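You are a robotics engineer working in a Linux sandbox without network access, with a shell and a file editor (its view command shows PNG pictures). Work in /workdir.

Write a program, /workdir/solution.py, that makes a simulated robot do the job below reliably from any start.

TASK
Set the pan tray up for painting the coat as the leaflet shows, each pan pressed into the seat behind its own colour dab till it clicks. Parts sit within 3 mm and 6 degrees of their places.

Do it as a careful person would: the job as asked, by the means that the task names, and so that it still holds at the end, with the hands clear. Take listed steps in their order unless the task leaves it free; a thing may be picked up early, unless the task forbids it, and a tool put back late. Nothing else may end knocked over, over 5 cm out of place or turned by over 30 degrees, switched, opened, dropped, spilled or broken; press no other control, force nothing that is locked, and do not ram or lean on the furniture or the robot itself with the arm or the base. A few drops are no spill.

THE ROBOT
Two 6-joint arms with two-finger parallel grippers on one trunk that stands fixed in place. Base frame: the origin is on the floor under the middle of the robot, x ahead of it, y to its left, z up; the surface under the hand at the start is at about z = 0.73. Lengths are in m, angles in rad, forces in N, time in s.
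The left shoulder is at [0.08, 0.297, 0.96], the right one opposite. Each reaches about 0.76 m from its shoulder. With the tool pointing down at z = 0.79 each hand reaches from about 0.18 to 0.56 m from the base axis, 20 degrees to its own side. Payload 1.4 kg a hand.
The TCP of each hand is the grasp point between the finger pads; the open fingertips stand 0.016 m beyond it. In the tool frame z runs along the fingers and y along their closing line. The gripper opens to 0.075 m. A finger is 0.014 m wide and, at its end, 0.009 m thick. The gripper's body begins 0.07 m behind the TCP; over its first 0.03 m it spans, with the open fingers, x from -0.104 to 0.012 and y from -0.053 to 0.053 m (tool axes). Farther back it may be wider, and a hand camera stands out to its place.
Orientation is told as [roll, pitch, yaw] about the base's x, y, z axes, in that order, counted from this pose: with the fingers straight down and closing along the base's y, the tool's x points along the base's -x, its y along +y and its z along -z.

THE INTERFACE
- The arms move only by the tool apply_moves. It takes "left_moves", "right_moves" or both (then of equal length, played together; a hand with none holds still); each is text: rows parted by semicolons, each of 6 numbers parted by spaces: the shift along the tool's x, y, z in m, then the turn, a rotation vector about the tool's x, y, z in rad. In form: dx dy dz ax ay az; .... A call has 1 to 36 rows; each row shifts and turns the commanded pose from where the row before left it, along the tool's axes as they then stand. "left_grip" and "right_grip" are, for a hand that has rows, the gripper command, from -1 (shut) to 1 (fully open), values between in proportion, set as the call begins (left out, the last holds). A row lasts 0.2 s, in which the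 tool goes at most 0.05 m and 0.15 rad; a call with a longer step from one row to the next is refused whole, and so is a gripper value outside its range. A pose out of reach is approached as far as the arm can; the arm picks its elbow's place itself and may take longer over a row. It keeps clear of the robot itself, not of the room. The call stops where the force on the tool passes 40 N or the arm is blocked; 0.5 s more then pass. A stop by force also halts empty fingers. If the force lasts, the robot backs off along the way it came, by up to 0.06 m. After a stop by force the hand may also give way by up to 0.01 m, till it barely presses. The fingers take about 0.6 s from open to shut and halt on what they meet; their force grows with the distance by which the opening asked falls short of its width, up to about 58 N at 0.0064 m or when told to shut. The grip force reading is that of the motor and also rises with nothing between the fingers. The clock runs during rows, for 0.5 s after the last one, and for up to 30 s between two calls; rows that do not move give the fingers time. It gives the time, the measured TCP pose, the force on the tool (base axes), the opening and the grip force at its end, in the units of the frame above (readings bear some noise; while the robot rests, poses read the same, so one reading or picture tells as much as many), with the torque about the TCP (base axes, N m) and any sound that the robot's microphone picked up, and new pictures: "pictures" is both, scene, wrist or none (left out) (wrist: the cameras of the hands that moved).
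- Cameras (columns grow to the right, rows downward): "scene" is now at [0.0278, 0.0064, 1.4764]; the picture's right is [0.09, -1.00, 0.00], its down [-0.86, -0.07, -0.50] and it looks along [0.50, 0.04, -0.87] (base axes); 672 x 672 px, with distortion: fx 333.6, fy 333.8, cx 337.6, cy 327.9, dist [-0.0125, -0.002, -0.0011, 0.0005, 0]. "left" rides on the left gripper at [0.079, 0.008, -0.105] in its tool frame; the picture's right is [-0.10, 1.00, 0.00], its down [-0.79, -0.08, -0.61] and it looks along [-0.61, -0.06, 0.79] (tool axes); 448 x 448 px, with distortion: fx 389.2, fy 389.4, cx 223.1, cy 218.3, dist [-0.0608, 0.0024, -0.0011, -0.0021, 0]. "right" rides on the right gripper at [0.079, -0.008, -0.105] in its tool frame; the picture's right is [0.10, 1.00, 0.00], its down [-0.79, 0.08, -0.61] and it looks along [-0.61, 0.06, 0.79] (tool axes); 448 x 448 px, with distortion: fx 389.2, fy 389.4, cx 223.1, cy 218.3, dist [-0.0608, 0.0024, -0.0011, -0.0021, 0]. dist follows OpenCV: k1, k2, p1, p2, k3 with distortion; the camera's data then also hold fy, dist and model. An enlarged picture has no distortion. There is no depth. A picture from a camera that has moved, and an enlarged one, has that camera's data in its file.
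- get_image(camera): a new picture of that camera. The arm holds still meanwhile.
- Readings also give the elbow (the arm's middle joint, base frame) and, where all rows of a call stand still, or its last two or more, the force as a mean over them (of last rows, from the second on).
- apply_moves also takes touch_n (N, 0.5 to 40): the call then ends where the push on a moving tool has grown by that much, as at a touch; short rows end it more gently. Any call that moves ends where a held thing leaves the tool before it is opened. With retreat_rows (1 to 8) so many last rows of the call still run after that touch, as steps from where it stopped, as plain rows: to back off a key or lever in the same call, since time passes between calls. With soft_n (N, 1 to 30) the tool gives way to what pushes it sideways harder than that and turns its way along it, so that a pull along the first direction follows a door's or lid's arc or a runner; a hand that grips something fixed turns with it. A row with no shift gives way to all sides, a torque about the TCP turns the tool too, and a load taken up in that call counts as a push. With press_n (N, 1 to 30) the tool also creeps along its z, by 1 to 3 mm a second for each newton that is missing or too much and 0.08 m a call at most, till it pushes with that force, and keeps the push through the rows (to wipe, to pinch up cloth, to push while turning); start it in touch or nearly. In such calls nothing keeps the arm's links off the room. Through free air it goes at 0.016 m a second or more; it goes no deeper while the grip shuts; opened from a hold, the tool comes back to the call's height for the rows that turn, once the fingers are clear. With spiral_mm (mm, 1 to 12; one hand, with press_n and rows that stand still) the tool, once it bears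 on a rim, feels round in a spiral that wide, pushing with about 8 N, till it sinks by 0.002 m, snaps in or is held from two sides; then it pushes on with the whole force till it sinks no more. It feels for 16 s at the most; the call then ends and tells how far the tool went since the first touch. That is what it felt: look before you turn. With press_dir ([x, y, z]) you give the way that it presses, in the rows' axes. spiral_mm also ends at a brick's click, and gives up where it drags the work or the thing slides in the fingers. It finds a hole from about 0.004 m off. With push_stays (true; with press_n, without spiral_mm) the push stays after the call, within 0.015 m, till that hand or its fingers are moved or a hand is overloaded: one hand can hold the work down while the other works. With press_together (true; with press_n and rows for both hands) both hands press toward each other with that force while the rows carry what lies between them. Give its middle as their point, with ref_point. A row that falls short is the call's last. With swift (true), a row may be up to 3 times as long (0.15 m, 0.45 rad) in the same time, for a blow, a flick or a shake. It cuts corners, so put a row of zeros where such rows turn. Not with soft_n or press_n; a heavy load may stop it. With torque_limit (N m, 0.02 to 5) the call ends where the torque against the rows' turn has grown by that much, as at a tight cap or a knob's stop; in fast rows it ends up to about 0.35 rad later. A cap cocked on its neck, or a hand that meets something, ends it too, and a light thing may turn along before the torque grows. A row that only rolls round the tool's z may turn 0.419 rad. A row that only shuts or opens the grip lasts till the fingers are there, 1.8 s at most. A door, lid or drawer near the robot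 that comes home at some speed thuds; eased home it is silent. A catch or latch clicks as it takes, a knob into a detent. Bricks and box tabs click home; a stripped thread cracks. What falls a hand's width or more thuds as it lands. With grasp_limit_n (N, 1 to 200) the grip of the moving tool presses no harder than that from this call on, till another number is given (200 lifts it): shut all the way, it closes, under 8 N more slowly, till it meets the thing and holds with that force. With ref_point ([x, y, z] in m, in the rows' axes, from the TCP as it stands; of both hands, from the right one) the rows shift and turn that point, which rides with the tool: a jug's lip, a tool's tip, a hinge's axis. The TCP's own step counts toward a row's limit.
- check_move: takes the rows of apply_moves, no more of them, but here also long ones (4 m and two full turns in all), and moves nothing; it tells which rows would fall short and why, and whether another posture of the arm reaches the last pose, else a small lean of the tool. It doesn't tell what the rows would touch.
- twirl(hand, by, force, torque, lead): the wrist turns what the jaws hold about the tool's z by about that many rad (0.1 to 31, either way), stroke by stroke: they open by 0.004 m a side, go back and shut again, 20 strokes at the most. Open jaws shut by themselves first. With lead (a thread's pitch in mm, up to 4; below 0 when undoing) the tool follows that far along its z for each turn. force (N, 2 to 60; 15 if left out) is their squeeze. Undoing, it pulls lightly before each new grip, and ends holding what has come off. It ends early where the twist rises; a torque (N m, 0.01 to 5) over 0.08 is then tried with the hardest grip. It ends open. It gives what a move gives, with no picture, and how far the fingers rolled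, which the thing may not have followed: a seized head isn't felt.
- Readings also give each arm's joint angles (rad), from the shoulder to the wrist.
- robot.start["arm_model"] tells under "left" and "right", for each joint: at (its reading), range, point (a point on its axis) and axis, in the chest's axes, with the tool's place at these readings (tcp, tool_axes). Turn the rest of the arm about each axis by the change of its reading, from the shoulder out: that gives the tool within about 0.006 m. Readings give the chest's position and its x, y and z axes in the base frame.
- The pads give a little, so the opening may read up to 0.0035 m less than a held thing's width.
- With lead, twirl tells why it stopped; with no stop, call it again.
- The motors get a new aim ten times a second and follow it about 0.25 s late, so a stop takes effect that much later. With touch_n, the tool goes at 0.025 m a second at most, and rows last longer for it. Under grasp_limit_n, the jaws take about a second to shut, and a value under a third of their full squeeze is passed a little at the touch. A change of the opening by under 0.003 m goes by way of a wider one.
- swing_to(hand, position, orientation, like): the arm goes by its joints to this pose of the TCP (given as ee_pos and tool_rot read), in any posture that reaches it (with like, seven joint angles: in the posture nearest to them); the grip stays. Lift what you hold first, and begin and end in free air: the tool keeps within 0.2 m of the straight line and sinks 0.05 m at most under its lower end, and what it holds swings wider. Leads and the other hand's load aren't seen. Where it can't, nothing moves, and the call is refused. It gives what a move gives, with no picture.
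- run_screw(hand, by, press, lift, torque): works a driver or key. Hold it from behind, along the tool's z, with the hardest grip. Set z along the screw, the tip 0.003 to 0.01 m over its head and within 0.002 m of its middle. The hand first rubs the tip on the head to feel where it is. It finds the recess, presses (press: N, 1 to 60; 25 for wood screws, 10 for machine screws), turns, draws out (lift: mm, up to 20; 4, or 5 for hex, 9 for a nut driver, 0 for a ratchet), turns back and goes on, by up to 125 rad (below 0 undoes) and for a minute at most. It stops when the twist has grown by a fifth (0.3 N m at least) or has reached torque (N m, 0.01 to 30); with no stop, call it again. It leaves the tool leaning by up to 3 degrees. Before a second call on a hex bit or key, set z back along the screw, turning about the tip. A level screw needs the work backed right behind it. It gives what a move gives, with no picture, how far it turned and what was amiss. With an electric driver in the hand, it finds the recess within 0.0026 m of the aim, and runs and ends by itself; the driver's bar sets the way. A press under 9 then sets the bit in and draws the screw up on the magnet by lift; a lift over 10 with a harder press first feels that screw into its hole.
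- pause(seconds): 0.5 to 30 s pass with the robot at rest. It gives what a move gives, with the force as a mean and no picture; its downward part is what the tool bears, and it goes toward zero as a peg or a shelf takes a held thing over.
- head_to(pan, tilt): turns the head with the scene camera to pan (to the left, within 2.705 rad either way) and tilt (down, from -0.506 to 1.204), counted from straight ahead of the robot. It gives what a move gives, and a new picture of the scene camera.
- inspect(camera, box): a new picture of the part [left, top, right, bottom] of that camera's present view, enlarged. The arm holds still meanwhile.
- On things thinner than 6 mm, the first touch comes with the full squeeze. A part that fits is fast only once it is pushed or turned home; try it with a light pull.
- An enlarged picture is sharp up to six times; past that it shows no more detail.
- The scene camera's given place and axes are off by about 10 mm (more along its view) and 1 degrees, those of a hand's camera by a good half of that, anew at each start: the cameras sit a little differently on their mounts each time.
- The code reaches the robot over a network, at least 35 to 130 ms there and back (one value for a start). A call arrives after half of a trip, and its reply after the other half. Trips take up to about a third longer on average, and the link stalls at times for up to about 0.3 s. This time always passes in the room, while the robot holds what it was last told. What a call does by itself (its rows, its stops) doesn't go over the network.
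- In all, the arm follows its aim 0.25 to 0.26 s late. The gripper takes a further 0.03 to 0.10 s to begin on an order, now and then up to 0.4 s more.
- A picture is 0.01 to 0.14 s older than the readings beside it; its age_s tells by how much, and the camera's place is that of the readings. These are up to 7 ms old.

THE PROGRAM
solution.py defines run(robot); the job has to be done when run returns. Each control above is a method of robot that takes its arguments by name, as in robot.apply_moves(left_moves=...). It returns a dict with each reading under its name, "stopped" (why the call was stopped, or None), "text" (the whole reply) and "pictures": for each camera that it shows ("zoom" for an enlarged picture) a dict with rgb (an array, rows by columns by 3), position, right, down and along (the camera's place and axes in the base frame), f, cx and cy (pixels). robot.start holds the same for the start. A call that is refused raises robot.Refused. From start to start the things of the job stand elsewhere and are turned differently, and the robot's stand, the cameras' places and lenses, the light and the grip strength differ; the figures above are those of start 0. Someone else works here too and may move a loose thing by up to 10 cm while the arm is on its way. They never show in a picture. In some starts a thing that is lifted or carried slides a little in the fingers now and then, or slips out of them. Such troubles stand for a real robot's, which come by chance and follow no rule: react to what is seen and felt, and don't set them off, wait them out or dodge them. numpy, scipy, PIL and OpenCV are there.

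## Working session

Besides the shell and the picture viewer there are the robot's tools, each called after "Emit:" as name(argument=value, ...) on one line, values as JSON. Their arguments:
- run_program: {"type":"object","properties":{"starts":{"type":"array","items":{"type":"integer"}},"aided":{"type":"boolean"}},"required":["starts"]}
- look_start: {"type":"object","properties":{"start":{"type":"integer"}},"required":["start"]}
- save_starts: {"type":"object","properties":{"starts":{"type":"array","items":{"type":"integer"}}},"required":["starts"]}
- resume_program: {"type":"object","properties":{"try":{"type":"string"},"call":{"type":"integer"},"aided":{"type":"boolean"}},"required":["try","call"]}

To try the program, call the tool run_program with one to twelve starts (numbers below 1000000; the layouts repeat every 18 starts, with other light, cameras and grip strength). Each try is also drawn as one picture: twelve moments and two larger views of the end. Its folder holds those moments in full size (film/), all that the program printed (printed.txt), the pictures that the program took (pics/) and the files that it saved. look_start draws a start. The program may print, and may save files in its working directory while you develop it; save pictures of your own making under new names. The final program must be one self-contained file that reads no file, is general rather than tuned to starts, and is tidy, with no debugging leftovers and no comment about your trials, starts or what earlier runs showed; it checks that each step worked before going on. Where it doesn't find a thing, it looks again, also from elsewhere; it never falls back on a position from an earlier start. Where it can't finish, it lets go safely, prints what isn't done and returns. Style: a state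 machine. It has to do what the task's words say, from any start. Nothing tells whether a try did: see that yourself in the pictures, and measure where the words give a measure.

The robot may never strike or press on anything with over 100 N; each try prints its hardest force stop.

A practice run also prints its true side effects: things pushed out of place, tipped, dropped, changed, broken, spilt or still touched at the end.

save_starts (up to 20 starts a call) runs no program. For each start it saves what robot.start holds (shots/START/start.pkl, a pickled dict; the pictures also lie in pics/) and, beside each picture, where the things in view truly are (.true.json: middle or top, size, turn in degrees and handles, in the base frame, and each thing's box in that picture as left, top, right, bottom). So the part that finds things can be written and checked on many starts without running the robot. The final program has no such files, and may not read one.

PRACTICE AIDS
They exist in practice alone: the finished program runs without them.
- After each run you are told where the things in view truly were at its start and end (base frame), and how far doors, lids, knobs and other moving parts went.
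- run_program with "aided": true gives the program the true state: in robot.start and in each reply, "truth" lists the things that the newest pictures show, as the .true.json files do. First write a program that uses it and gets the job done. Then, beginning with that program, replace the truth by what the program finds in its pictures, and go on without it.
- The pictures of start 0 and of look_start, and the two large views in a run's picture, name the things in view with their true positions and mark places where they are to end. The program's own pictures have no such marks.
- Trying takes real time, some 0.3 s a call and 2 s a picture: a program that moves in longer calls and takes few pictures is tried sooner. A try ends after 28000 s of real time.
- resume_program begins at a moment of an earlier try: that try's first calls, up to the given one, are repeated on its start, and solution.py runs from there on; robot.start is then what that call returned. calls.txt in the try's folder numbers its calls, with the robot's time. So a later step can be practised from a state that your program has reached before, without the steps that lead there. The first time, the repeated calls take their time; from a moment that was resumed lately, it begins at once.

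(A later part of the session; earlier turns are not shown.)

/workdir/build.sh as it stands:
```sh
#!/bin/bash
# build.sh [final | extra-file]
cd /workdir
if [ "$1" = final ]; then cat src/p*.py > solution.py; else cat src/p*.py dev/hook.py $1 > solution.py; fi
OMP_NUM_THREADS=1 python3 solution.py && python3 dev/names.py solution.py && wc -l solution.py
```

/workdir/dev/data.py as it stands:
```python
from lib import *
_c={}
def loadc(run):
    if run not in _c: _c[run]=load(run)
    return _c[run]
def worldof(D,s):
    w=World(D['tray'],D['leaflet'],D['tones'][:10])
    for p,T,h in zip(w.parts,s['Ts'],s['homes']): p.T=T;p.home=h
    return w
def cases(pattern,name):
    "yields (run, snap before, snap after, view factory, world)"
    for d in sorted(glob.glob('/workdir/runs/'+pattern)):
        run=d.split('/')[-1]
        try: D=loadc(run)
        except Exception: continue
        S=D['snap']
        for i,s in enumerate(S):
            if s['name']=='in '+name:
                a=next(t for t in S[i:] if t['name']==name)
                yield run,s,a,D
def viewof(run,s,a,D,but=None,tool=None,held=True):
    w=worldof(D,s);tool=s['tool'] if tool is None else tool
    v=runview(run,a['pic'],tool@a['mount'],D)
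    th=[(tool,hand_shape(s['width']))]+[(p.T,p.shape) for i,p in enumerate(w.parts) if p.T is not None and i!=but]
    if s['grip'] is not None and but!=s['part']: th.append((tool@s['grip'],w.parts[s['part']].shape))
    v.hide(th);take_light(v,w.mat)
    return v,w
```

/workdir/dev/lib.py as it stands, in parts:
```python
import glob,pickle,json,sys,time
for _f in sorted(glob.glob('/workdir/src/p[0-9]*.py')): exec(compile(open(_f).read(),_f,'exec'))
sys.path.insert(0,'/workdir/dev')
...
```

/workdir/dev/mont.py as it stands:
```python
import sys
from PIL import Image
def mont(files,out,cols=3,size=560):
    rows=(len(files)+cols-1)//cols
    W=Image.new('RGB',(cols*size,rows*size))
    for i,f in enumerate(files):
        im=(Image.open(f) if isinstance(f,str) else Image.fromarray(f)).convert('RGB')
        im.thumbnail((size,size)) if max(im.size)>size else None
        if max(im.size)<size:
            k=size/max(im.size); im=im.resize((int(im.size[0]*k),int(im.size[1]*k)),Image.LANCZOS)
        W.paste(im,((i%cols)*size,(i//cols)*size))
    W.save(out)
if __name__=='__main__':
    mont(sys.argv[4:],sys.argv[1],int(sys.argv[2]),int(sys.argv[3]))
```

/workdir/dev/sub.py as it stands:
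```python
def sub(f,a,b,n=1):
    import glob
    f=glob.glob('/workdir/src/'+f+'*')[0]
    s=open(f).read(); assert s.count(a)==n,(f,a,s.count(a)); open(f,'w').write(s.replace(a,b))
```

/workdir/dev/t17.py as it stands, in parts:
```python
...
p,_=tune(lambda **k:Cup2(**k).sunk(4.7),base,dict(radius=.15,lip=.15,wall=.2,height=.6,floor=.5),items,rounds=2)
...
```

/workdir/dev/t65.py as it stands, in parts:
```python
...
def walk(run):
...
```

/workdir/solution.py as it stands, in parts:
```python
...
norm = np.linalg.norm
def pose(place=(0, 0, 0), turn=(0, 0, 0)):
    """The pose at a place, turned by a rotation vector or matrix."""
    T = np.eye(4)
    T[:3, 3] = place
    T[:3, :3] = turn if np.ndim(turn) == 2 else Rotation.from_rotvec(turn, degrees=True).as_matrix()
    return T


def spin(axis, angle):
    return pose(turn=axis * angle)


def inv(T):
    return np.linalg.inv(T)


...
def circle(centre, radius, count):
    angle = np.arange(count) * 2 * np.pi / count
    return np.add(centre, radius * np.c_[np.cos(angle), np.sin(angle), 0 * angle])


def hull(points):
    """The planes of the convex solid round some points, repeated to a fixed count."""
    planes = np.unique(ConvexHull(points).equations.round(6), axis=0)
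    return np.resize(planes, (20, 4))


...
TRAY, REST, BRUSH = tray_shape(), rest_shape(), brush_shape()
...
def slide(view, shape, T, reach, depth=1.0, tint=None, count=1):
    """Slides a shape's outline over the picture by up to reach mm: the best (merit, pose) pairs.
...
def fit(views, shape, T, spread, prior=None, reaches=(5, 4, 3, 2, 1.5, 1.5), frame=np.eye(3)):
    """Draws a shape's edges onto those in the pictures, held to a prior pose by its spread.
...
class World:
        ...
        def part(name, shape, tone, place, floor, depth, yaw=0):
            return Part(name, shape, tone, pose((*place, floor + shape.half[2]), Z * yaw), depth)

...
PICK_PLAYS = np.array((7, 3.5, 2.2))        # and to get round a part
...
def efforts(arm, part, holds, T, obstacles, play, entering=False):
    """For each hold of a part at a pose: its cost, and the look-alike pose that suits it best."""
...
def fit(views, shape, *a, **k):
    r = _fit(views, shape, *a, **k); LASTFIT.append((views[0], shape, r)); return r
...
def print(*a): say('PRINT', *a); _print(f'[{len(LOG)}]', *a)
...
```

```bash
cd /workdir; ./build.sh final; awk 'length>120{print FILENAME": "FNR": "length}' solution.py; grep -n "print(" solution.py; grep -n -i -E "open\(|pickle|imwrite|truth|debug|trial|start [0-9]|run [0-9]|todo|earlier run" solution.py; python3 -m pyflakes solution.py 2>&1 | head; cat dev/names.py; grep -n -B3 -A1 "^# ---" solution.py | cut -c1-100
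```

```text
1908 solution.py
solution.py: 168: 121
solution.py: 202: 121
solution.py: 574: 124
solution.py: 835: 130
solution.py: 836: 124
solution.py: 924: 122
solution.py: 1231: 125
solution.py: 1283: 122
1418:                print(f"{self.part.name if self.part else 'Looking'}: {trouble}")
1692:            print(f"{part.name}: it does not sit in its seat")
1714:            print(f"{part.name}: it does not click, and is to be set in anew")
1743:            print("Not done: the tray was not found.")
1750:            print(f"Not done: the arms are not parked; {trouble}")
1753:                print(f"Not done: {part.name} is not in its place.")
1755:            print("Not done: a pan has popped out of its catch.")
python3.13: No module named pyflakes
import sys,symtable,builtins
src=open(sys.argv[1]).read();top=symtable.symtable(src,'s','exec')
known={s.get_name() for s in top.get_symbols() if s.is_assigned() or s.is_imported() or s.is_namespace()}|set(dir(builtins))|{'prepare'}
def walk(t):
    for s in t.get_symbols():
        if s.is_global() and s.is_referenced() and s.get_name() not in known: print('UNDEFINED',s.get_name(),'in',t.get_name())
    for c in t.get_children(): walk(c)
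walk(top)
16-from scipy.spatial.distance import cdist
17-from scipy.spatial.transform import Rotation
18-
19:# ---------------------------------------------------------------------------------- geometry
20-
--
220-            mouth = floor + (eye - floor) * (top - self.floor) / (eye[2] - self.floor)
221-            found.append(np.c_[floor, along][norm(mouth[:, :2], axis=1) < radius - self.wall - 0
222-        return np.hsplit(np.concatenate(found), 2)
223:# ------------------------------------------------------------------ the things and their places
224-
--
341-LEAFLET_SLANT = 25.0
342-SHEET = hull(corners((0, -210, 0), (1, 210, 300)))
343-
344:# ------------------------------------------------------------------------------------ vision
345-
--
608-    chroma = norm(tones[..., 1:] - tone[1:], axis=-1) / (0.06 + 0.25 * norm(tone[1:]))
609-    return np.hypot(chroma, (tones[..., 0] - tone[0]) / 0.5)
610-
611:# ------------------------------------------------------------------------------- the work place
612-
--
943-
944-
945-
946:# ---------------------------------------------------------------------------------- the arms
947-
--
1192-        return View(picture, self.tool @ self.mount)
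1193-
1194-
1195:# ---------------------------------------------------------------------------------- planning
1196-
--
1377-    return min((leg for leg in legs if np.isfinite(leg.cost)), key=lambda leg: leg.cost, defaul
1378-
1379-
1380:# ----------------------------------------------------------------------------- the state machi
1381-
```

```bash
cd /workdir; for n in 168 202 574 835 836 924 1231 1283; do sed -n ${n}p solution.py; done; python3 - <<'EOF'
import ast,collections,re
src=open('solution.py').read();t=ast.parse(src)
uses=collections.Counter(n.id for n in ast.walk(t) if isinstance(n,ast.Name) and isinstance(n.ctx,ast.Load))
uses.update(n.attr for n in ast.walk(t) if isinstance(n,ast.Attribute) and isinstance(n.ctx,ast.Load))
for n in ast.walk(t):
    if isinstance(n,(ast.FunctionDef,ast.ClassDef)) and not uses[n.name]: print('unused def',n.name)
    if isinstance(n,ast.Attribute) and isinstance(n.ctx,ast.Store) and not uses[n.attr]: print('unused attr',n.attr)
    if isinstance(n,(ast.Import,ast.ImportFrom)):
        for a in n.names:
            if not uses[(a.asname or a.name).split('.')[0]]: print('unused import',a.name)
for n in t.body:
    if isinstance(n,ast.Assign):
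        for m in ast.walk(n.targets[0]):
            if isinstance(m,ast.Name) and not uses[m.id]: print('unused global',m.id)
for f in ast.walk(t):
    if isinstance(f,ast.FunctionDef):
        l={n.id for n in ast.walk(f) if isinstance(n,ast.Name) and isinstance(n.ctx,ast.Load)}
        s={n.id for n in ast.walk(f) if isinstance(n,ast.Name) and isinstance(n.ctx,ast.Store)}|{a.arg for a in f.args.args}
        if s-l-{'_','self'}: print('unused local',f.name,s-l-{'_','self'})
EOF
```

```text
        shape.solids = self.solids + [planes @ inv(T) - (0, 0, 0, 1.2) for T, thing in things for planes in thing.solids]
        self.solids = [hull(np.r_[circle(Z * height / 2, radius, 18), circle(Z * (0.7 - height / 2), radius - 0.3, 18)])]
    for count, scatter, blur, kept in ((4000, 1.0, 2.0, 80), (25, 0.3, 1.2, 50), (25, 0.12, 0.6, 30), (25, 0.05, 0.3, 150)):
        tries = [self.tray] + [T for yaw in range(-20, 21, 4) for _, T in slide(views[0], TRAY, self.tray @ spin(Z, yaw), 120, 0)]
        T, support, _ = max((fit(views, TRAY, T, (5, 5, 0.01, 0.01, 0.01, 3)) for T in tries), key=lambda result: result[1])
    starts = [T for depth in range(-24, 25, 3) for _, T in slide(view, hand, pose(depth * view.camera[:3, 2]) @ tool, 24)]
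                found.append((H, width, entry, width + 0.8 * abs(slant), cost + abs(slant) / 4, norm(middle[:2]), pose(), 0))
    costs, starts = map(np.array, zip(*(efforts(arm, part, holds, part.T, obstacles, play, True) for play in PICK_PLAYS)))
```

```bash
cd /workdir/dev; python3 - <<'EOF'
from sub import sub
sub('p1','''        shape.solids = self.solids + [planes @ inv(T) - (0, 0, 0, 1.2) for T, thing in things for planes in thing.solids]
''','''        shape.solids = self.solids + [planes @ inv(T) - (0, 0, 0, 1.2)
                                      for T, thing in things for planes in thing.solids]
''')
sub('p1','''        self.solids = [hull(np.r_[circle(Z * height / 2, radius, 18), circle(Z * (0.7 - height / 2), radius - 0.3, 18)])]
''','''        self.solids = [hull(np.r_[circle(Z * height / 2, radius, 18),
                                  circle(Z * (0.7 - height / 2), radius - 0.3, 18)])]
''')
sub('p3','''    for count, scatter, blur, kept in ((4000, 1.0, 2.0, 80), (25, 0.3, 1.2, 50), (25, 0.12, 0.6, 30), (25, 0.05, 0.3, 150)):
''','''    rounds = (4000, 1.0, 2.0, 80), (25, 0.3, 1.2, 50), (25, 0.12, 0.6, 30), (25, 0.05, 0.3, 150)
    for count, scatter, blur, kept in rounds:
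''')
sub('p4','''        tries = [self.tray] + [T for yaw in range(-20, 21, 4) for _, T in slide(views[0], TRAY, self.tray @ spin(Z, yaw), 120, 0)]
        T, support, _ = max((fit(views, TRAY, T, (5, 5, 0.01, 0.01, 0.01, 3)) for T in tries), key=lambda result: result[1])
''','''        starts = [self.tray] + [T for yaw in range(-20, 21, 4)
                                for _, T in slide(views[0], TRAY, self.tray @ spin(Z, yaw), 120, 0)]
        fits = [fit(views, TRAY, T, (5, 5, 0.01, 0.01, 0.01, 3)) for T in starts]
        T, support, _ = max(fits, key=lambda result: result[1])
''')
sub('p4','''    starts = [T for depth in range(-24, 25, 3) for _, T in slide(view, hand, pose(depth * view.camera[:3, 2]) @ tool, 24)]
''','''    starts = [T for depth in range(-24, 25, 3)
              for _, T in slide(view, hand, pose(depth * view.camera[:3, 2]) @ tool, 24)]
''')
sub('p6','''                found.append((H, width, entry, width + 0.8 * abs(slant), cost + abs(slant) / 4, norm(middle[:2]), pose(), 0))
''','''                gape, skew = width + 0.8 * abs(slant), norm(middle[:2])
                found.append((H, width, entry, gape, cost + abs(slant) / 4, skew, pose(), 0))
''')
sub('p6','''    costs, starts = map(np.array, zip(*(efforts(arm, part, holds, part.T, obstacles, play, True) for play in PICK_PLAYS)))
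''','''    by_play = [efforts(arm, part, holds, part.T, obstacles, play, True) for play in PICK_PLAYS]
    costs, starts = map(np.array, zip(*by_play))
''')
import glob
fs=sorted(glob.glob('/workdir/src/p[0-9]*.py'))
for i,f in enumerate(fs):
    s=open(f).read().strip('\n')+'\n'
    open(f,'w').write(('\n\n' if i else '')+s)
EOF
cd ..; ./build.sh final; awk 'length>120' solution.py | wc -l; grep -n -B3 -A1 "^# ---" solution.py | cut -c1-60 | head -50; diff <(cat /tmp/src_044/p*.py) solution.py | grep -c '^[<>]'; cd dev; OMP_NUM_THREADS=1 timeout 500 python3 t5.py 3 2>&1 | tail -20 | cut -c1-160
```

```text
1919 solution.py
0
16-from scipy.spatial.distance import cdist
17-from scipy.spatial.transform import Rotation
18-
19:# -------------------------------------------------------
20-
--
224-        return np.hsplit(np.concatenate(found), 2)
225-
226-
227:# ------------------------------------------------------
228-
--
346-SHEET = hull(corners((0, -210, 0), (1, 210, 300)))
347-
348-
349:# ------------------------------------------------------
350-
--
615-    return np.hypot(chroma, (tones[..., 0] - tone[0]) / 
616-
617-
618:# ------------------------------------------------------
619-
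--
952-    return [view.tones(view.colour(apply(tray, patch + (
953-
954-
955:# ------------------------------------------------------
956-
--
1201-        return View(picture, self.tool @ self.mount)
1202-
1203-
1204:# -----------------------------------------------------
1205-
--
1388-    return min((leg for leg in legs if np.isfinite(leg.
1389-
1390-
1391:# -----------------------------------------------------
1392-
29
L 3 [550.  80.]
   0: [l c14.0 w24/38 lean 30 slack 53,47] t0
   1: [l c15.0 w24/38 lean 30 slack 37,37] t0
   2: [l c15.4 w24/38 lean 30 slack 36,25] t0
   3: [l c19.6 w24/38 lean 30 slack 59,10] t0
   4: [l c26.5 w24/38 lean 40 slack 45,32] t1
   5: [l c4.9 w34/48 lean 0 slack 16,20] t0
   6: [l c5.1 w34/48 lean 0 slack 39,15] t0
   7: [l c7.1 w34/48 lean 0 slack 47,11] t0
   8: [l c15.1 w24/38 lean 30 slack 27,65] t0
   9: [l c14.6 w24/38 lean 20 slack 57,8] t0
   10: [r c19.5 w38/52 lean 40 slack 57,32] t0
   11: [r c20.4 w38/52 lean 40 slack 14,79] t1
   12: [r c4.4 w52/66 lean 2 slack 54,22] t1
   13: [r c5.8 w8/22 lean 0 slack 18,30 via [400.   0.]] [l c1.3 w8/22 lean 0 slack 37,26] t2
   14: [r c8.0 w10/24 lean 20 slack 45,22] t1
   15: [r c7.4 w10/24 lean 20 slack 43,40] t1
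  t 7.5
```

Emit:
run_program(starts=[172,173,174,175,176,177,178,179,180,181,182,183])

```text
start 172: the program ran to its end; ended at 1189 s after 731 calls; force stops 0; side effects: none; picture: runs/045_start172/film.png
truly, at the start (base frame, m): steel dipper middle [0.504, -0.439, 0.745], turned 32.0 degrees; mixing dish middle [0.304, -0.248, 0.744], turned -92.0 degrees; blue sable brush middle [0.376, -0.272, 0.751], turned 180.0 degrees; yellow sable brush middle [0.436, -0.272, 0.751], turned 180.0 degrees; olive green pan middle [0.37, 0.285, 0.745], turned -90.0 degrees; ultramarine blue pan middle [0.37, 0.227, 0.745], turned -90.0 degrees; lemon yellow pan middle [0.37, 0.169, 0.745], turned -90.0 degrees; crimson red pan middle [0.445, 0.285, 0.745], turned -90.0 degrees; chestnut orange pan middle [0.431, 0.218, 0.745], turned 158.0 degrees; rose pink pan middle [0.445, 0.169, 0.745], turned -90.0 degrees; white pan middle [0.52, 0.285, 0.745], turned -90.0 degrees; black pan middle [0.52, 0.227, 0.745], turned -90.0 degrees; violet pan middle [0.531, 0.179, 0.745], turned -52.0 degrees; umber brown pan middle [0.613, 0.277, 0.745], turned 38.0 degrees; pan tray middle [0.5, -0.02, 0.755], turned -90.0 degrees; pan tray work mat middle [0.49, -0.02, 0.742], turned -90.0 degrees
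truly, at the end (base frame, m): steel dipper middle [0.569, -0.118, 0.764], turned 137.0 degrees; steel dipper middle [0.509, -0.118, 0.765], turned 52.0 degrees; mixing dish middle [0.441, -0.118, 0.758], turned -7.0 degrees; black brush rest middle [0.437, 0.033, 0.761], turned 90.0 degrees; blue sable brush middle [0.45, 0.005, 0.77], turned -180.0 degrees; yellow sable brush middle [0.423, 0.005, 0.77], turned -180.0 degrees; olive green pan middle [0.504, 0.014, 0.756], turned -90.0 degrees; ultramarine blue pan middle [0.504, 0.051, 0.756], turned -91.0 degrees; lemon yellow pan middle [0.568, 0.051, 0.756], turned -90.0 degrees; crimson red pan middle [0.568, -0.023, 0.756], turned 90.0 degrees; chestnut orange pan middle [0.568, 0.014, 0.756], turned 90.0 degrees; rose pink pan middle [0.568, -0.06, 0.756], turned 90.0 degrees; white pan middle [0.568, 0.088, 0.756], turned -90.0 degrees; black pan middle [0.504, -0.06, 0.756], turned -90.0 degrees; violet pan middle [0.504, 0.088, 0.756], turned -90.0 degrees; umber brown pan middle [0.504, -0.023, 0.756], turned 90.0 degrees

start 173: the program ran to its end; ended at 923 s after 594 calls; force stops 0; side effects: none; picture: runs/045_start173/film.png
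truly, at the start (base frame, m): steel dipper middle [0.355, -0.067, 0.749], turned -158.0 degrees; steel dipper middle [0.356, -0.26, 0.749], turned -42.0 degrees; mixing dish middle [0.555, -0.174, 0.747], turned -150.0 degrees; blue sable brush middle [0.426, -0.222, 0.751], turned -180.0 degrees; yellow sable brush middle [0.486, -0.222, 0.751], turned -180.0 degrees; olive green pan middle [0.42, 0.335, 0.745], turned -90.0 degrees; ultramarine blue pan middle [0.415, 0.286, 0.745], turned 160.0 degrees; lemon yellow pan middle [0.402, 0.22, 0.745], turned 152.0 degrees; crimson red pan middle [0.495, 0.335, 0.745], turned -90.0 degrees; chestnut orange pan middle [0.495, 0.277, 0.745], turned -90.0 degrees; rose pink pan middle [0.495, 0.219, 0.745], turned -90.0 degrees; white pan middle [0.559, 0.355, 0.745], turned -104.0 degrees; black pan middle [0.57, 0.277, 0.745], turned -90.0 degrees; violet pan middle [0.558, 0.229, 0.745], turned -71.0 degrees; umber brown pan middle [0.645, 0.335, 0.745], turned -90.0 degrees; pan tray work mat middle [0.54, 0.03, 0.742], turned -90.0 degrees
truly, at the end (base frame, m): steel dipper middle [0.619, -0.068, 0.765], turned 113.0 degrees; steel dipper middle [0.559, -0.068, 0.764], turned -111.0 degrees; mixing dish middle [0.491, -0.068, 0.758], turned -151.0 degrees; black brush rest middle [0.487, 0.083, 0.761], turned 90.0 degrees; blue sable brush middle [0.501, 0.055, 0.77], turned -1.0 degrees; yellow sable brush middle [0.473, 0.056, 0.77], turned 0.0 degrees; olive green pan middle [0.555, 0.064, 0.756], turned -90.0 degrees; ultramarine blue pan middle [0.555, 0.101, 0.756], turned 90.0 degrees; lemon yellow pan middle [0.619, 0.101, 0.756], turned 90.0 degrees; crimson red pan middle [0.619, 0.027, 0.756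], turned -91.0 degrees; chestnut orange pan middle [0.619, 0.064, 0.756], turned -91.0 degrees; rose pink pan middle [0.618, -0.01, 0.756], turned -91.0 degrees; white pan middle [0.619, 0.138, 0.756], turned -90.0 degrees; black pan middle [0.554, -0.01, 0.756], turned -90.0 degrees; violet pan middle [0.555, 0.138, 0.756], turned -90.0 degrees; umber brown pan middle [0.555, 0.027, 0.756], turned -90.0 degrees

start 174: the program ran to its end; ended at 979 s after 585 calls; force stops 0; side effects: none; picture: runs/045_start174/film.png
truly, at the start (base frame, m): steel dipper middle [0.459, -0.219, 0.753], turned -73.0 degrees; mixing dish middle [0.389, -0.334, 0.744], turned 60.0 degrees; black brush rest middle [0.258, -0.35, 0.742], turned -137.0 degrees; blue sable brush middle [0.226, -0.222, 0.751], turned 180.0 degrees; yellow sable brush middle [0.286, -0.222, 0.751], turned 180.0 degrees; olive green pan middle [0.22, 0.335, 0.745], turned -90.0 degrees; ultramarine blue pan middle [0.22, 0.277, 0.745], turned -90.0 degrees; lemon yellow pan middle [0.22, 0.219, 0.745], turned -90.0 degrees; crimson red pan middle [0.295, 0.335, 0.745], turned -90.0 degrees; chestnut orange pan middle [0.295, 0.277, 0.745], turned -90.0 degrees; rose pink pan middle [0.276, 0.231, 0.745], turned 47.0 degrees; white pan middle [0.37, 0.335, 0.745], turned -90.0 degrees; black pan middle [0.37, 0.277, 0.745], turned -90.0 degrees; violet pan middle [0.37, 0.219, 0.745], turned -90.0 degrees; umber brown pan middle [0.427, 0.315, 0.745], turned 135.0 degrees; pan tray middle [0.35, 0.03, 0.755], turned -90.0 degrees
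truly, at the end (base frame, m): steel dipper middle [0.418, -0.068, 0.764], turned 136.0 degrees; steel dipper middle [0.358, -0.068, 0.764], turned -107.0 degrees; mixing dish middle [0.291, -0.068, 0.758], turned -107.0 degrees; black brush rest middle [0.286, 0.083, 0.761], turned -90.0 degrees; blue sable brush middle [0.301, 0.055, 0.77], turned -178.0 degrees; yellow sable brush middle [0.272, 0.054, 0.77], turned -179.0 degrees; olive green pan middle [0.354, 0.064, 0.756], turned -91.0 degrees; ultramarine blue pan middle [0.354, 0.101, 0.756], turned -90.0 degrees; lemon yellow pan middle [0.418, 0.101, 0.756], turned -90.0 degrees; crimson red pan middle [0.418, 0.027, 0.756], turned 90.0 degrees; chestnut orange pan middle [0.418, 0.064, 0.756], turned 90.0 degrees; rose pink pan middle [0.418, -0.01, 0.756], turned -90.0 degrees; white pan middle [0.418, 0.138, 0.756], turned -90.0 degrees; black pan middle [0.354, -0.01, 0.756], turned -90.0 degrees; violet pan middle [0.354, 0.138, 0.756], turned -90.0 degrees; umber brown pan middle [0.354, 0.027, 0.756], turned 90.0 degrees
brush rest: it does not sit in its seat
brush rest: it does not sit in its seat

start 175: the program ran to its end; ended at 1321 s after 697 calls; force stops 0; side effects: none; picture: runs/045_start175/film.png
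truly, at the start (base frame, m): steel dipper middle [0.397, -0.154, 0.753], turned -24.0 degrees; steel dipper middle [0.209, -0.164, 0.75], turned -55.0 degrees; black brush rest middle [0.39, -0.29, 0.747], turned 10.0 degrees; blue sable brush middle [0.276, -0.172, 0.751], turned 180.0 degrees; yellow sable brush middle [0.336, -0.172, 0.751], turned 180.0 degrees; olive green pan middle [0.27, 0.385, 0.745], turned -90.0 degrees; ultramarine blue pan middle [0.27, 0.327, 0.745], turned -90.0 degrees; lemon yellow pan middle [0.27, 0.269, 0.745], turned -90.0 degrees; crimson red pan middle [0.345, 0.385, 0.745], turned -90.0 degrees; chestnut orange pan middle [0.345, 0.327, 0.745], turned -90.0 degrees; rose pink pan middle [0.33, 0.267, 0.745], turned -99.0 degrees; white pan middle [0.42, 0.385, 0.745], turned -90.0 degrees; black pan middle [0.431, 0.327, 0.745], turned -159.0 degrees; violet pan middle [0.42, 0.269, 0.745], turned -90.0 degrees; umber brown pan middle [0.488, 0.392, 0.745], turned -138.0 degrees; pan tray middle [0.4, 0.08, 0.755], turned -90.0 degrees
truly, at the end (base frame, m): steel dipper middle [0.469, -0.018, 0.764], turned -175.0 degrees; steel dipper middle [0.407, -0.119, 0.753], turned -142.0 degrees; mixing dish middle [0.34, -0.018, 0.758], turned 47.0 degrees; black brush rest middle [0.336, 0.133, 0.761], turned 90.0 degrees; blue sable brush middle [0.35, 0.104, 0.77], turned 180.0 degrees; yellow sable brush middle [0.322, 0.105, 0.77], turned -180.0 degrees; olive green pan middle [0.404, 0.114, 0.756], turned 90.0 degrees; ultramarine blue pan middle [0.404, 0.151, 0.756], turned 90.0 degrees; lemon yellow pan middle [0.468, 0.151, 0.756], turned -90.0 degrees; crimson red pan middle [0.468, 0.077, 0.756], turned 90.0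 degrees; chestnut orange pan middle [0.468, 0.114, 0.756], turned 90.0 degrees; rose pink pan middle [0.468, 0.04, 0.756], turned 90.0 degrees; white pan middle [0.468, 0.188, 0.756], turned -90.0 degrees; black pan middle [0.404, 0.04, 0.756], turned 89.0 degrees; violet pan middle [0.404, 0.188, 0.756], turned -90.0 degrees; umber brown pan middle [0.404, 0.077, 0.756], turned 90.0 degrees
pan 4 of the front row: the hand's camera does not make out the tray
front dipper: it sits badly in the fingers
front dipper: it sits badly in the fingers
front dipper: the left hand does not get to its aim
front dipper: the right arm was stopped: stopped in row 10 (left hand): the arm was blocked (arm near the other arm); the commanded pose is now the measured one
Not done: front dipper is not in its place.

start 176: the program ran to its end; ended at 969 s after 619 calls; force stops 0; side effects: none; picture: runs/045_start176/film.png
truly, at the start (base frame, m): steel dipper middle [0.368, -0.314, 0.745], turned 19.0 degrees; mixing dish middle [0.275, 0.055, 0.747], turned -51.0 degrees; blue sable brush middle [0.326, -0.172, 0.751], turned 180.0 degrees; yellow sable brush middle [0.386, -0.172, 0.751], turned 180.0 degrees; olive green pan middle [0.32, 0.385, 0.745], turned -90.0 degrees; ultramarine blue pan middle [0.32, 0.327, 0.745], turned -90.0 degrees; lemon yellow pan middle [0.32, 0.269, 0.745], turned -90.0 degrees; crimson red pan middle [0.395, 0.385, 0.745], turned -90.0 degrees; chestnut orange pan middle [0.395, 0.327, 0.745], turned -90.0 degrees; rose pink pan middle [0.395, 0.269, 0.745], turned -90.0 degrees; white pan middle [0.47, 0.385, 0.745], turned -90.0 degrees; black pan middle [0.47, 0.327, 0.745], turned -90.0 degrees; violet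 pan middle [0.47, 0.269, 0.745], turned -90.0 degrees; umber brown pan middle [0.545, 0.385, 0.745], turned -90.0 degrees; pan tray middle [0.45, 0.08, 0.755], turned -90.0 degrees; pan tray work mat middle [0.44, 0.08, 0.742], turned -90.0 degrees
truly, at the end (base frame, m): steel dipper middle [0.458, -0.018, 0.764], turned 140.0 degrees; steel dipper middle [0.519, -0.018, 0.764], turned -35.0 degrees; mixing dish middle [0.39, -0.018, 0.758], turned -37.0 degrees; black brush rest middle [0.386, 0.133, 0.761], turned 90.0 degrees; blue sable brush middle [0.401, 0.104, 0.77], turned -179.0 degrees; yellow sable brush middle [0.373, 0.105, 0.77], turned -177.0 degrees; olive green pan middle [0.454, 0.114, 0.756], turned 90.0 degrees; ultramarine blue pan middle [0.454, 0.151, 0.756], turned 90.0 degrees; lemon yellow pan middle [0.518, 0.151, 0.756], turned -90.0 degrees; crimson red pan middle [0.518, 0.077, 0.756], turned -90.0 degrees; chestnut orange pan middle [0.518, 0.114, 0.756], turned 90.0 degrees; rose pink pan middle [0.518, 0.04, 0.756], turned -90.0 degrees; white pan middle [0.518, 0.188, 0.756], turned 90.0 degrees; black pan middle [0.454, 0.04, 0.756], turned 90.0 degrees; violet pan middle [0.454, 0.188, 0.756], turned -90.0 degrees; umber brown pan middle [0.454, 0.077, 0.756], turned -90.0 degrees

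start 177: the program ran to its end; ended at 1077 s after 676 calls; force stops 0; side effects: none; picture: runs/045_start177/film.png
truly, at the start (base frame, m): mixing dish middle [0.608, -0.202, 0.747], turned -81.0 degrees; black brush rest middle [0.397, -0.095, 0.75], turned 64.0 degrees; blue sable brush middle [0.426, -0.222, 0.751], turned -180.0 degrees; yellow sable brush middle [0.486, -0.222, 0.751], turned -180.0 degrees; olive green pan middle [0.42, 0.335, 0.745], turned -90.0 degrees; ultramarine blue pan middle [0.42, 0.277, 0.745], turned -90.0 degrees; lemon yellow pan middle [0.417, 0.207, 0.745], turned 53.0 degrees; crimson red pan middle [0.495, 0.335, 0.745], turned -90.0 degrees; chestnut orange pan middle [0.475, 0.275, 0.745], turned 52.0 degrees; rose pink pan middle [0.495, 0.219, 0.745], turned -90.0 degrees; white pan middle [0.551, 0.335, 0.745], turned -148.0 degrees; black pan middle [0.57, 0.277, 0.745], turned -90.0 degrees; violet pan middle [0.57, 0.219, 0.745], turned -90.0 degrees; umber brown pan middle [0.645, 0.335, 0.745], turned -90.0 degrees; pan tray work mat middle [0.54, 0.03, 0.742], turned -90.0 degrees; pan tray middle [0.55, 0.03, 0.755], turned -90.0 degrees
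truly, at the end (base frame, m): steel dipper middle [0.619, -0.068, 0.764], turned -110.0 degrees; steel dipper middle [0.559, -0.067, 0.764], turned -41.0 degrees; mixing dish middle [0.491, -0.068, 0.758], turned -85.0 degrees; black brush rest middle [0.487, 0.082, 0.761], turned 90.0 degrees; blue sable brush middle [0.5, 0.054, 0.77], turned 0.0 degrees; yellow sable brush middle [0.473, 0.055, 0.77], turned -173.0 degrees; olive green pan middle [0.554, 0.064, 0.756], turned -90.0 degrees; ultramarine blue pan middle [0.554, 0.101, 0.756], turned -90.0 degrees; lemon yellow pan middle [0.618, 0.101, 0.756], turned 90.0 degrees; crimson red pan middle [0.618, 0.027, 0.756], turned -90.0 degrees; chestnut orange pan middle [0.618, 0.064, 0.756], turned 90.0 degrees; rose pink pan middle [0.618, -0.01, 0.756], turned 90.0 degrees; white pan middle [0.618, 0.138, 0.756], turned -90.0 degrees; black pan middle [0.554, -0.01, 0.756], turned -90.0 degrees; violet pan middle [0.554, 0.138, 0.756], turned -90.0 degrees; umber brown pan middle [0.554, 0.027, 0.756], turned -90.0 degrees
back dipper: it does not go into its seat

start 178: the program ran to its end; ended at 1201 s after 691 calls; force stops 0; side effects: none; picture: runs/045_start178/film.png
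truly, at the start (base frame, m): steel dipper middle [0.494, -0.216, 0.753], turned -74.0 degrees; steel dipper middle [0.383, -0.444, 0.745], turned -27.0 degrees; mixing dish middle [0.265, -0.057, 0.746], turned -22.0 degrees; black brush rest middle [0.552, -0.455, 0.742], turned -148.0 degrees; blue sable brush middle [0.326, -0.272, 0.751], turned -180.0 degrees; yellow sable brush middle [0.386, -0.272, 0.751], turned -180.0 degrees; olive green pan middle [0.32, 0.285, 0.745], turned -90.0 degrees; ultramarine blue pan middle [0.32, 0.227, 0.745], turned -90.0 degrees; lemon yellow pan middle [0.32, 0.169, 0.745], turned -90.0 degrees; crimson red pan middle [0.395, 0.285, 0.745], turned -90.0 degrees; chestnut orange pan middle [0.412, 0.223, 0.745], turned -159.0 degrees; rose pink pan middle [0.395, 0.169, 0.745], turned -90.0 degrees; white pan middle [0.47, 0.285, 0.745], turned -90.0 degrees; black pan middle [0.482, 0.223, 0.745], turned -167.0 degrees; violet pan middle [0.47, 0.169, 0.745], turned -90.0 degrees; umber brown pan middle [0.545, 0.285, 0.745], turned -90.0 degrees
truly, at the end (base frame, m): steel dipper middle [0.518, -0.117, 0.764], turned -44.0 degrees; steel dipper middle [0.459, -0.117, 0.764], turned 33.0 degrees; mixing dish middle [0.391, -0.118, 0.758], turned 97.0 degrees; black brush rest middle [0.387, 0.033, 0.761], turned -90.0 degrees; blue sable brush middle [0.4, 0.006, 0.77], turned -180.0 degrees; yellow sable brush middle [0.373, 0.006, 0.77], turned -180.0 degrees; olive green pan middle [0.454, 0.014, 0.756], turned -91.0 degrees; ultramarine blue pan middle [0.454, 0.051, 0.756], turned -90.0 degrees; lemon yellow pan middle [0.518, 0.051, 0.756], turned -90.0 degrees; crimson red pan middle [0.518, -0.023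, 0.756], turned 90.0 degrees; chestnut orange pan middle [0.518, 0.014, 0.756], turned -90.0 degrees; rose pink pan middle [0.518, -0.06, 0.756], turned -90.0 degrees; white pan middle [0.518, 0.088, 0.756], turned -90.0 degrees; black pan middle [0.454, -0.06, 0.756], turned -90.0 degrees; violet pan middle [0.454, 0.088, 0.756], turned -91.0 degrees; umber brown pan middle [0.454, -0.023, 0.756], turned 90.0 degrees
pan 5 of the back row: it is not where it was
mixing dish: it does not sit in its seat

start 179: the program ran to its end; ended at 1030 s after 634 calls; force stops 0; side effects: none; picture: runs/045_start179/film.png
truly, at the start (base frame, m): steel dipper middle [0.456, -0.363, 0.753], turned 106.0 degrees; steel dipper middle [0.527, -0.332, 0.753], turned -87.0 degrees; black brush rest middle [0.328, -0.149, 0.75], turned -167.0 degrees; blue sable brush middle [0.326, -0.272, 0.751], turned -180.0 degrees; yellow sable brush middle [0.386, -0.272, 0.751], turned -180.0 degrees; olive green pan middle [0.301, 0.269, 0.745], turned 84.0 degrees; ultramarine blue pan middle [0.32, 0.227, 0.745], turned -90.0 degrees; lemon yellow pan middle [0.32, 0.169, 0.745], turned -90.0 degrees; crimson red pan middle [0.395, 0.285, 0.745], turned -90.0 degrees; chestnut orange pan middle [0.401, 0.214, 0.745], turned 104.0 degrees; rose pink pan middle [0.395, 0.169, 0.745], turned -90.0 degrees; white pan middle [0.47, 0.285, 0.745], turned -90.0 degrees; black pan middle [0.47, 0.227, 0.745], turned -90.0 degrees; violet pan middle [0.47, 0.169, 0.745], turned -90.0 degrees; umber brown pan middle [0.545, 0.285, 0.745], turned -90.0 degrees; pan tray middle [0.45, -0.02, 0.755], turned -90.0 degrees
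truly, at the end (base frame, m): steel dipper middle [0.458, -0.117, 0.764], turned -75.0 degrees; steel dipper middle [0.518, -0.118, 0.764], turned 79.0 degrees; mixing dish middle [0.391, -0.118, 0.758], turned -131.0 degrees; black brush rest middle [0.386, 0.032, 0.761], turned 90.0 degrees; blue sable brush middle [0.4, 0.005, 0.77], turned -179.0 degrees; yellow sable brush middle [0.372, 0.005, 0.77], turned -179.0 degrees; olive green pan middle [0.454, 0.014, 0.756], turned 90.0 degrees; ultramarine blue pan middle [0.454, 0.051, 0.756], turned -90.0 degrees; lemon yellow pan middle [0.518, 0.051, 0.756], turned -90.0 degrees; crimson red pan middle [0.518, -0.023, 0.756], turned -90.0 degrees; chestnut orange pan middle [0.518, 0.014, 0.756], turned 90.0 degrees; rose pink pan middle [0.518, -0.06, 0.756], turned -90.0 degrees; white pan middle [0.518, 0.088, 0.756], turned -90.0 degrees; black pan middle [0.454, -0.06, 0.756], turned -90.0 degrees; violet pan middle [0.454, 0.088, 0.756], turned -90.0 degrees; umber brown pan middle [0.454, -0.023, 0.756], turned -90.0 degrees

start 180: the program ran to its end; ended at 1119 s after 732 calls; force stops 0; side effects: none; picture: runs/045_start180/film.png
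truly, at the start (base frame, m): steel dipper middle [0.466, -0.22, 0.753], turned 25.0 degrees; mixing dish middle [0.535, -0.164, 0.747], turned -10.0 degrees; black brush rest middle [0.279, -0.041, 0.75], turned -45.0 degrees; blue sable brush middle [0.326, -0.222, 0.751], turned -180.0 degrees; yellow sable brush middle [0.386, -0.222, 0.751], turned -180.0 degrees; olive green pan middle [0.32, 0.335, 0.745], turned -90.0 degrees; ultramarine blue pan middle [0.32, 0.277, 0.745], turned -90.0 degrees; lemon yellow pan middle [0.32, 0.219, 0.745], turned -90.0 degrees; crimson red pan middle [0.395, 0.335, 0.745], turned -90.0 degrees; chestnut orange pan middle [0.395, 0.277, 0.745], turned -90.0 degrees; rose pink pan middle [0.395, 0.219, 0.745], turned -90.0 degrees; white pan middle [0.47, 0.335, 0.745], turned -90.0 degrees; black pan middle [0.47, 0.277, 0.745], turned -90.0 degrees; violet pan middle [0.463, 0.201, 0.745], turned -112.0 degrees; umber brown pan middle [0.545, 0.335, 0.745], turned -90.0 degrees; pan tray middle [0.45, 0.03, 0.755], turned -90.0 degrees
truly, at the end (base frame, m): steel dipper middle [0.458, -0.068, 0.764], turned -19.0 degrees; steel dipper middle [0.519, -0.067, 0.764], turned 12.0 degrees; mixing dish middle [0.39, -0.067, 0.758], turned -7.0 degrees; black brush rest middle [0.386, 0.083, 0.761], turned -90.0 degrees; blue sable brush middle [0.4, 0.055, 0.77], turned -180.0 degrees; yellow sable brush middle [0.373, 0.055, 0.77], turned -180.0 degrees; olive green pan middle [0.454, 0.064, 0.756], turned 90.0 degrees; ultramarine blue pan middle [0.454, 0.101, 0.756], turned -90.0 degrees; lemon yellow pan middle [0.518, 0.101, 0.756], turned -90.0 degrees; crimson red pan middle [0.518, 0.027, 0.756], turned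 -90.0 degrees; chestnut orange pan middle [0.518, 0.064, 0.756], turned -90.0 degrees; rose pink pan middle [0.518, -0.01, 0.756], turned 90.0 degrees; white pan middle [0.518, 0.138, 0.756], turned -90.0 degrees; black pan middle [0.454, -0.01, 0.756], turned -90.0 degrees; violet pan middle [0.454, 0.138, 0.756], turned -90.0 degrees; umber brown pan middle [0.454, 0.027, 0.756], turned 90.0 degrees

start 181: the program ran to its end; ended at 1186 s after 747 calls; force stops 0; side effects: none; picture: runs/045_start181/film.png
truly, at the start (base frame, m): steel dipper middle [0.53, -0.309, 0.753], turned -16.0 degrees; steel dipper middle [0.751, -0.311, 0.745], turned -162.0 degrees; mixing dish middle [0.357, -0.064, 0.744], turned -125.0 degrees; black brush rest middle [0.685, -0.03, 0.75], turned 156.0 degrees; blue sable brush middle [0.426, -0.222, 0.751], turned -180.0 degrees; yellow sable brush middle [0.486, -0.222, 0.751], turned -180.0 degrees; olive green pan middle [0.44, 0.335, 0.745], turned -94.0 degrees; ultramarine blue pan middle [0.42, 0.277, 0.745], turned -90.0 degrees; lemon yellow pan middle [0.42, 0.219, 0.745], turned -90.0 degrees; crimson red pan middle [0.495, 0.335, 0.745], turned -90.0 degrees; chestnut orange pan middle [0.495, 0.277, 0.745], turned -90.0 degrees; rose pink pan middle [0.495, 0.219, 0.745], turned -90.0 degrees; white pan middle [0.59, 0.335, 0.745], turned 177.0 degrees; black pan middle [0.57, 0.277, 0.745], turned -90.0 degrees; violet pan middle [0.57, 0.219, 0.745], turned -90.0 degrees; umber brown pan middle [0.642, 0.352, 0.745], turned 84.0 degrees
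truly, at the end (base frame, m): steel dipper middle [0.559, -0.067, 0.764], turned 58.0 degrees; steel dipper middle [0.619, -0.068, 0.764], turned 118.0 degrees; mixing dish middle [0.491, -0.068, 0.758], turned -65.0 degrees; black brush rest middle [0.487, 0.083, 0.761], turned 90.0 degrees; blue sable brush middle [0.501, 0.054, 0.77], turned 0.0 degrees; yellow sable brush middle [0.473, 0.055, 0.77], turned -180.0 degrees; olive green pan middle [0.554, 0.064, 0.756], turned -90.0 degrees; ultramarine blue pan middle [0.554, 0.101, 0.756], turned -90.0 degrees; lemon yellow pan middle [0.618, 0.101, 0.756], turned -90.0 degrees; crimson red pan middle [0.618, 0.027, 0.756], turned -90.0 degrees; chestnut orange pan middle [0.618, 0.064, 0.756], turned -90.0 degrees; rose pink pan middle [0.618, -0.01, 0.756], turned 90.0 degrees; white pan middle [0.619, 0.138, 0.756], turned -90.0 degrees; black pan middle [0.554, -0.01, 0.756], turned -90.0 degrees; violet pan middle [0.555, 0.138, 0.756], turned -90.0 degrees; umber brown pan middle [0.554, 0.027, 0.756], turned 90.0 degrees
brush rest: the right arm was stopped: stopped in row 4 (right hand): the held thing left the tool; the commanded pose is now the measured one

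start 182: the program ran to its end; ended at 1110 s after 694 calls; force stops 0; side effects: none; picture: runs/045_start182/film.png
truly, at the start (base frame, m): steel dipper middle [0.495, -0.137, 0.753], turned -16.0 degrees; mixing dish middle [0.34, 0.191, 0.747], turned -50.0 degrees; black brush rest middle [0.727, -0.168, 0.742], turned -85.0 degrees; blue sable brush middle [0.376, -0.122, 0.751], turned 180.0 degrees; yellow sable brush middle [0.436, -0.122, 0.751], turned 180.0 degrees; olive green pan middle [0.37, 0.435, 0.745], turned -90.0 degrees; ultramarine blue pan middle [0.37, 0.377, 0.745], turned -90.0 degrees; lemon yellow pan middle [0.37, 0.319, 0.745], turned -90.0 degrees; crimson red pan middle [0.445, 0.435, 0.745], turned -90.0 degrees; chestnut orange pan middle [0.445, 0.377, 0.745], turned -90.0 degrees; rose pink pan middle [0.445, 0.319, 0.745], turned -90.0 degrees; white pan middle [0.52, 0.435, 0.745], turned -90.0 degrees; black pan middle [0.52, 0.377, 0.745], turned -90.0 degrees; violet pan middle [0.52, 0.319, 0.745], turned -90.0 degrees; umber brown pan middle [0.582, 0.419, 0.745], turned 150.0 degrees; pan tray work mat middle [0.49, 0.13, 0.742], turned -90.0 degrees
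truly, at the end (base frame, m): steel dipper middle [0.569, 0.032, 0.764], turned 0.0 degrees; steel dipper middle [0.509, 0.033, 0.764], turned -58.0 degrees; mixing dish middle [0.441, 0.032, 0.758], turned -168.0 degrees; black brush rest middle [0.437, 0.183, 0.761], turned 90.0 degrees; blue sable brush middle [0.451, 0.154, 0.77], turned -180.0 degrees; yellow sable brush middle [0.423, 0.154, 0.77], turned 180.0 degrees; olive green pan middle [0.504, 0.164, 0.756], turned 90.0 degrees; ultramarine blue pan middle [0.504, 0.201, 0.756], turned 90.0 degrees; lemon yellow pan middle [0.568, 0.201, 0.756], turned -90.0 degrees; crimson red pan middle [0.568, 0.127, 0.756], turned -89.0 degrees; chestnut orange pan middle [0.568, 0.164, 0.756], turned -90.0 degrees; rose pink pan middle [0.568, 0.09, 0.756], turned -90.0 degrees; white pan middle [0.568, 0.238, 0.756], turned -90.0 degrees; black pan middle [0.504, 0.09, 0.756], turned 90.0 degrees; violet pan middle [0.504, 0.238, 0.756], turned -90.0 degrees; umber brown pan middle [0.504, 0.127, 0.756], turned 90.0 degrees
pan 2 of the front row: it is not where it was
yellow brush: it does not sit in its seat

start 183: the program ran to its end; ended at 924 s after 584 calls; force stops 0; side effects: none; picture: runs/045_start183/film.png
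truly, at the start (base frame, m): steel dipper middle [0.633, -0.122, 0.753], turned 88.0 degrees; mixing dish middle [0.358, -0.127, 0.744], turned 162.0 degrees; black brush rest middle [0.569, -0.309, 0.742], turned -178.0 degrees; blue sable brush middle [0.426, -0.172, 0.751], turned -180.0 degrees; yellow sable brush middle [0.486, -0.172, 0.751], turned -180.0 degrees; olive green pan middle [0.42, 0.385, 0.745], turned -90.0 degrees; ultramarine blue pan middle [0.42, 0.327, 0.745], turned -90.0 degrees; lemon yellow pan middle [0.42, 0.269, 0.745], turned -90.0 degrees; crimson red pan middle [0.495, 0.385, 0.745], turned -90.0 degrees; chestnut orange pan middle [0.478, 0.331, 0.745], turned -11.0 degrees; rose pink pan middle [0.495, 0.269, 0.745], turned -90.0 degrees; white pan middle [0.582, 0.373, 0.745], turned -134.0 degrees; black pan middle [0.57, 0.327, 0.745], turned -90.0 degrees; violet pan middle [0.57, 0.269, 0.745], turned -90.0 degrees; umber brown pan middle [0.645, 0.385, 0.745], turned -90.0 degrees; pan tray work mat middle [0.54, 0.08, 0.742], turned -90.0 degrees
truly, at the end (base frame, m): steel dipper middle [0.558, -0.017, 0.764], turned 104.0 degrees; steel dipper middle [0.618, -0.018, 0.764], turned 19.0 degrees; mixing dish middle [0.491, -0.018, 0.758], turned -126.0 degrees; black brush rest middle [0.487, 0.133, 0.761], turned -90.0 degrees; blue sable brush middle [0.501, 0.105, 0.77], turned 0.0 degrees; yellow sable brush middle [0.472, 0.103, 0.77], turned -1.0 degrees; olive green pan middle [0.554, 0.114, 0.756], turned -90.0 degrees; ultramarine blue pan middle [0.554, 0.151, 0.756], turned -90.0 degrees; lemon yellow pan middle [0.618, 0.151, 0.756], turned -90.0 degrees; crimson red pan middle [0.618, 0.077, 0.756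], turned -90.0 degrees; chestnut orange pan middle [0.618, 0.114, 0.756], turned -90.0 degrees; rose pink pan middle [0.618, 0.04, 0.756], turned -90.0 degrees; white pan middle [0.618, 0.188, 0.756], turned -90.0 degrees; black pan middle [0.554, 0.04, 0.756], turned -90.0 degrees; violet pan middle [0.554, 0.188, 0.756], turned -90.0 degrees; umber brown pan middle [0.554, 0.077, 0.756], turned -90.0 degrees
yellow brush: it does not sit in its seat
```

```bash
cd /workdir; cp solution.py /tmp/final_045.py; rm -rf /tmp/src_045; cp -r src /tmp/src_045; ls runs/045_start175 runs/045_start175/film; ls runs/045_start175/pics | wc -l;  ls runs/045_start175/pics | head -12; sed -n '380,392p' runs/045_start175/calls.txt | cut -c1-250; cat dev/ends.py
```

```text
runs/045_start175:
calls.txt
film
film.png
pics
printed.txt
solution.py

runs/045_start175/film:
00_0s.png
01_68s.png
02_104s.png
03_146s.png
04_218s.png
05_308s.png
06_389s.png
07_540s.png
08_748s.png
09_978s.png
10_1159s.png
11_1321s.png
346
000_left.json
000_left.png
000_right.json
000_right.png
000_scene.json
000_scene.png
004_scene.json
004_scene.png
005_zoom.json
005_zoom.png
006_zoom.json
006_zoom.png
380 682.3 s apply_moves
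381 684.8 s apply_moves
382 686.6 s apply_moves
383 687.4 s apply_moves
384 689.7 s apply_moves
385 690.7 s apply_moves
386 691.8 s apply_moves
387 692.8 s apply_moves
388 694.0 s apply_moves
389 695.2 s apply_moves
390 696.2 s apply_moves
391 697.3 s apply_moves
392 698.6 s apply_moves
# ends.py RUN : montage of the tray in the last scene zoom of each start
import sys,glob,os
from data import *
from mont import mont
ims=[]
for d in sorted(glob.glob(f'/workdir/runs/{sys.argv[1]}_start*'),key=lambda d:int(d.split('start')[-1])):
    run=d.split('/')[-1]
    if len(sys.argv)>2 and run.split('start')[-1] not in sys.argv[2:]: continue
    D=loadc(run)
    k=[i for i,(n,a,r) in enumerate(D['log']) if n=='inspect'][-2]
    v=runview(run,k+1,None,D);v.camera=D['mend']@v.told;p=dict(rgb=v.rgb)
    g=np.array([(x,y,14) for x in np.arange(115,-115,-.5) for y in np.arange(150,-150,-.5)])
    px=v.project(apply(D['tray'],g)).reshape(460,600,2).astype(np.float32)
    im=np.uint8(255*(cv2.remap(p['rgb'],px[...,0],px[...,1],cv2.INTER_CUBIC)/255.)**0.7).copy()
    cv2.putText(im,run,(5,20),0,0.6,(255,0,0),2);ims.append(im)
while len(ims)%3: ims.append(0*ims[0])
cv2.imwrite('/tmp/ends.jpg',np.vstack([np.hstack(ims[i:i+3]) for i in range(0,len(ims),3)])[...,::-1])
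```

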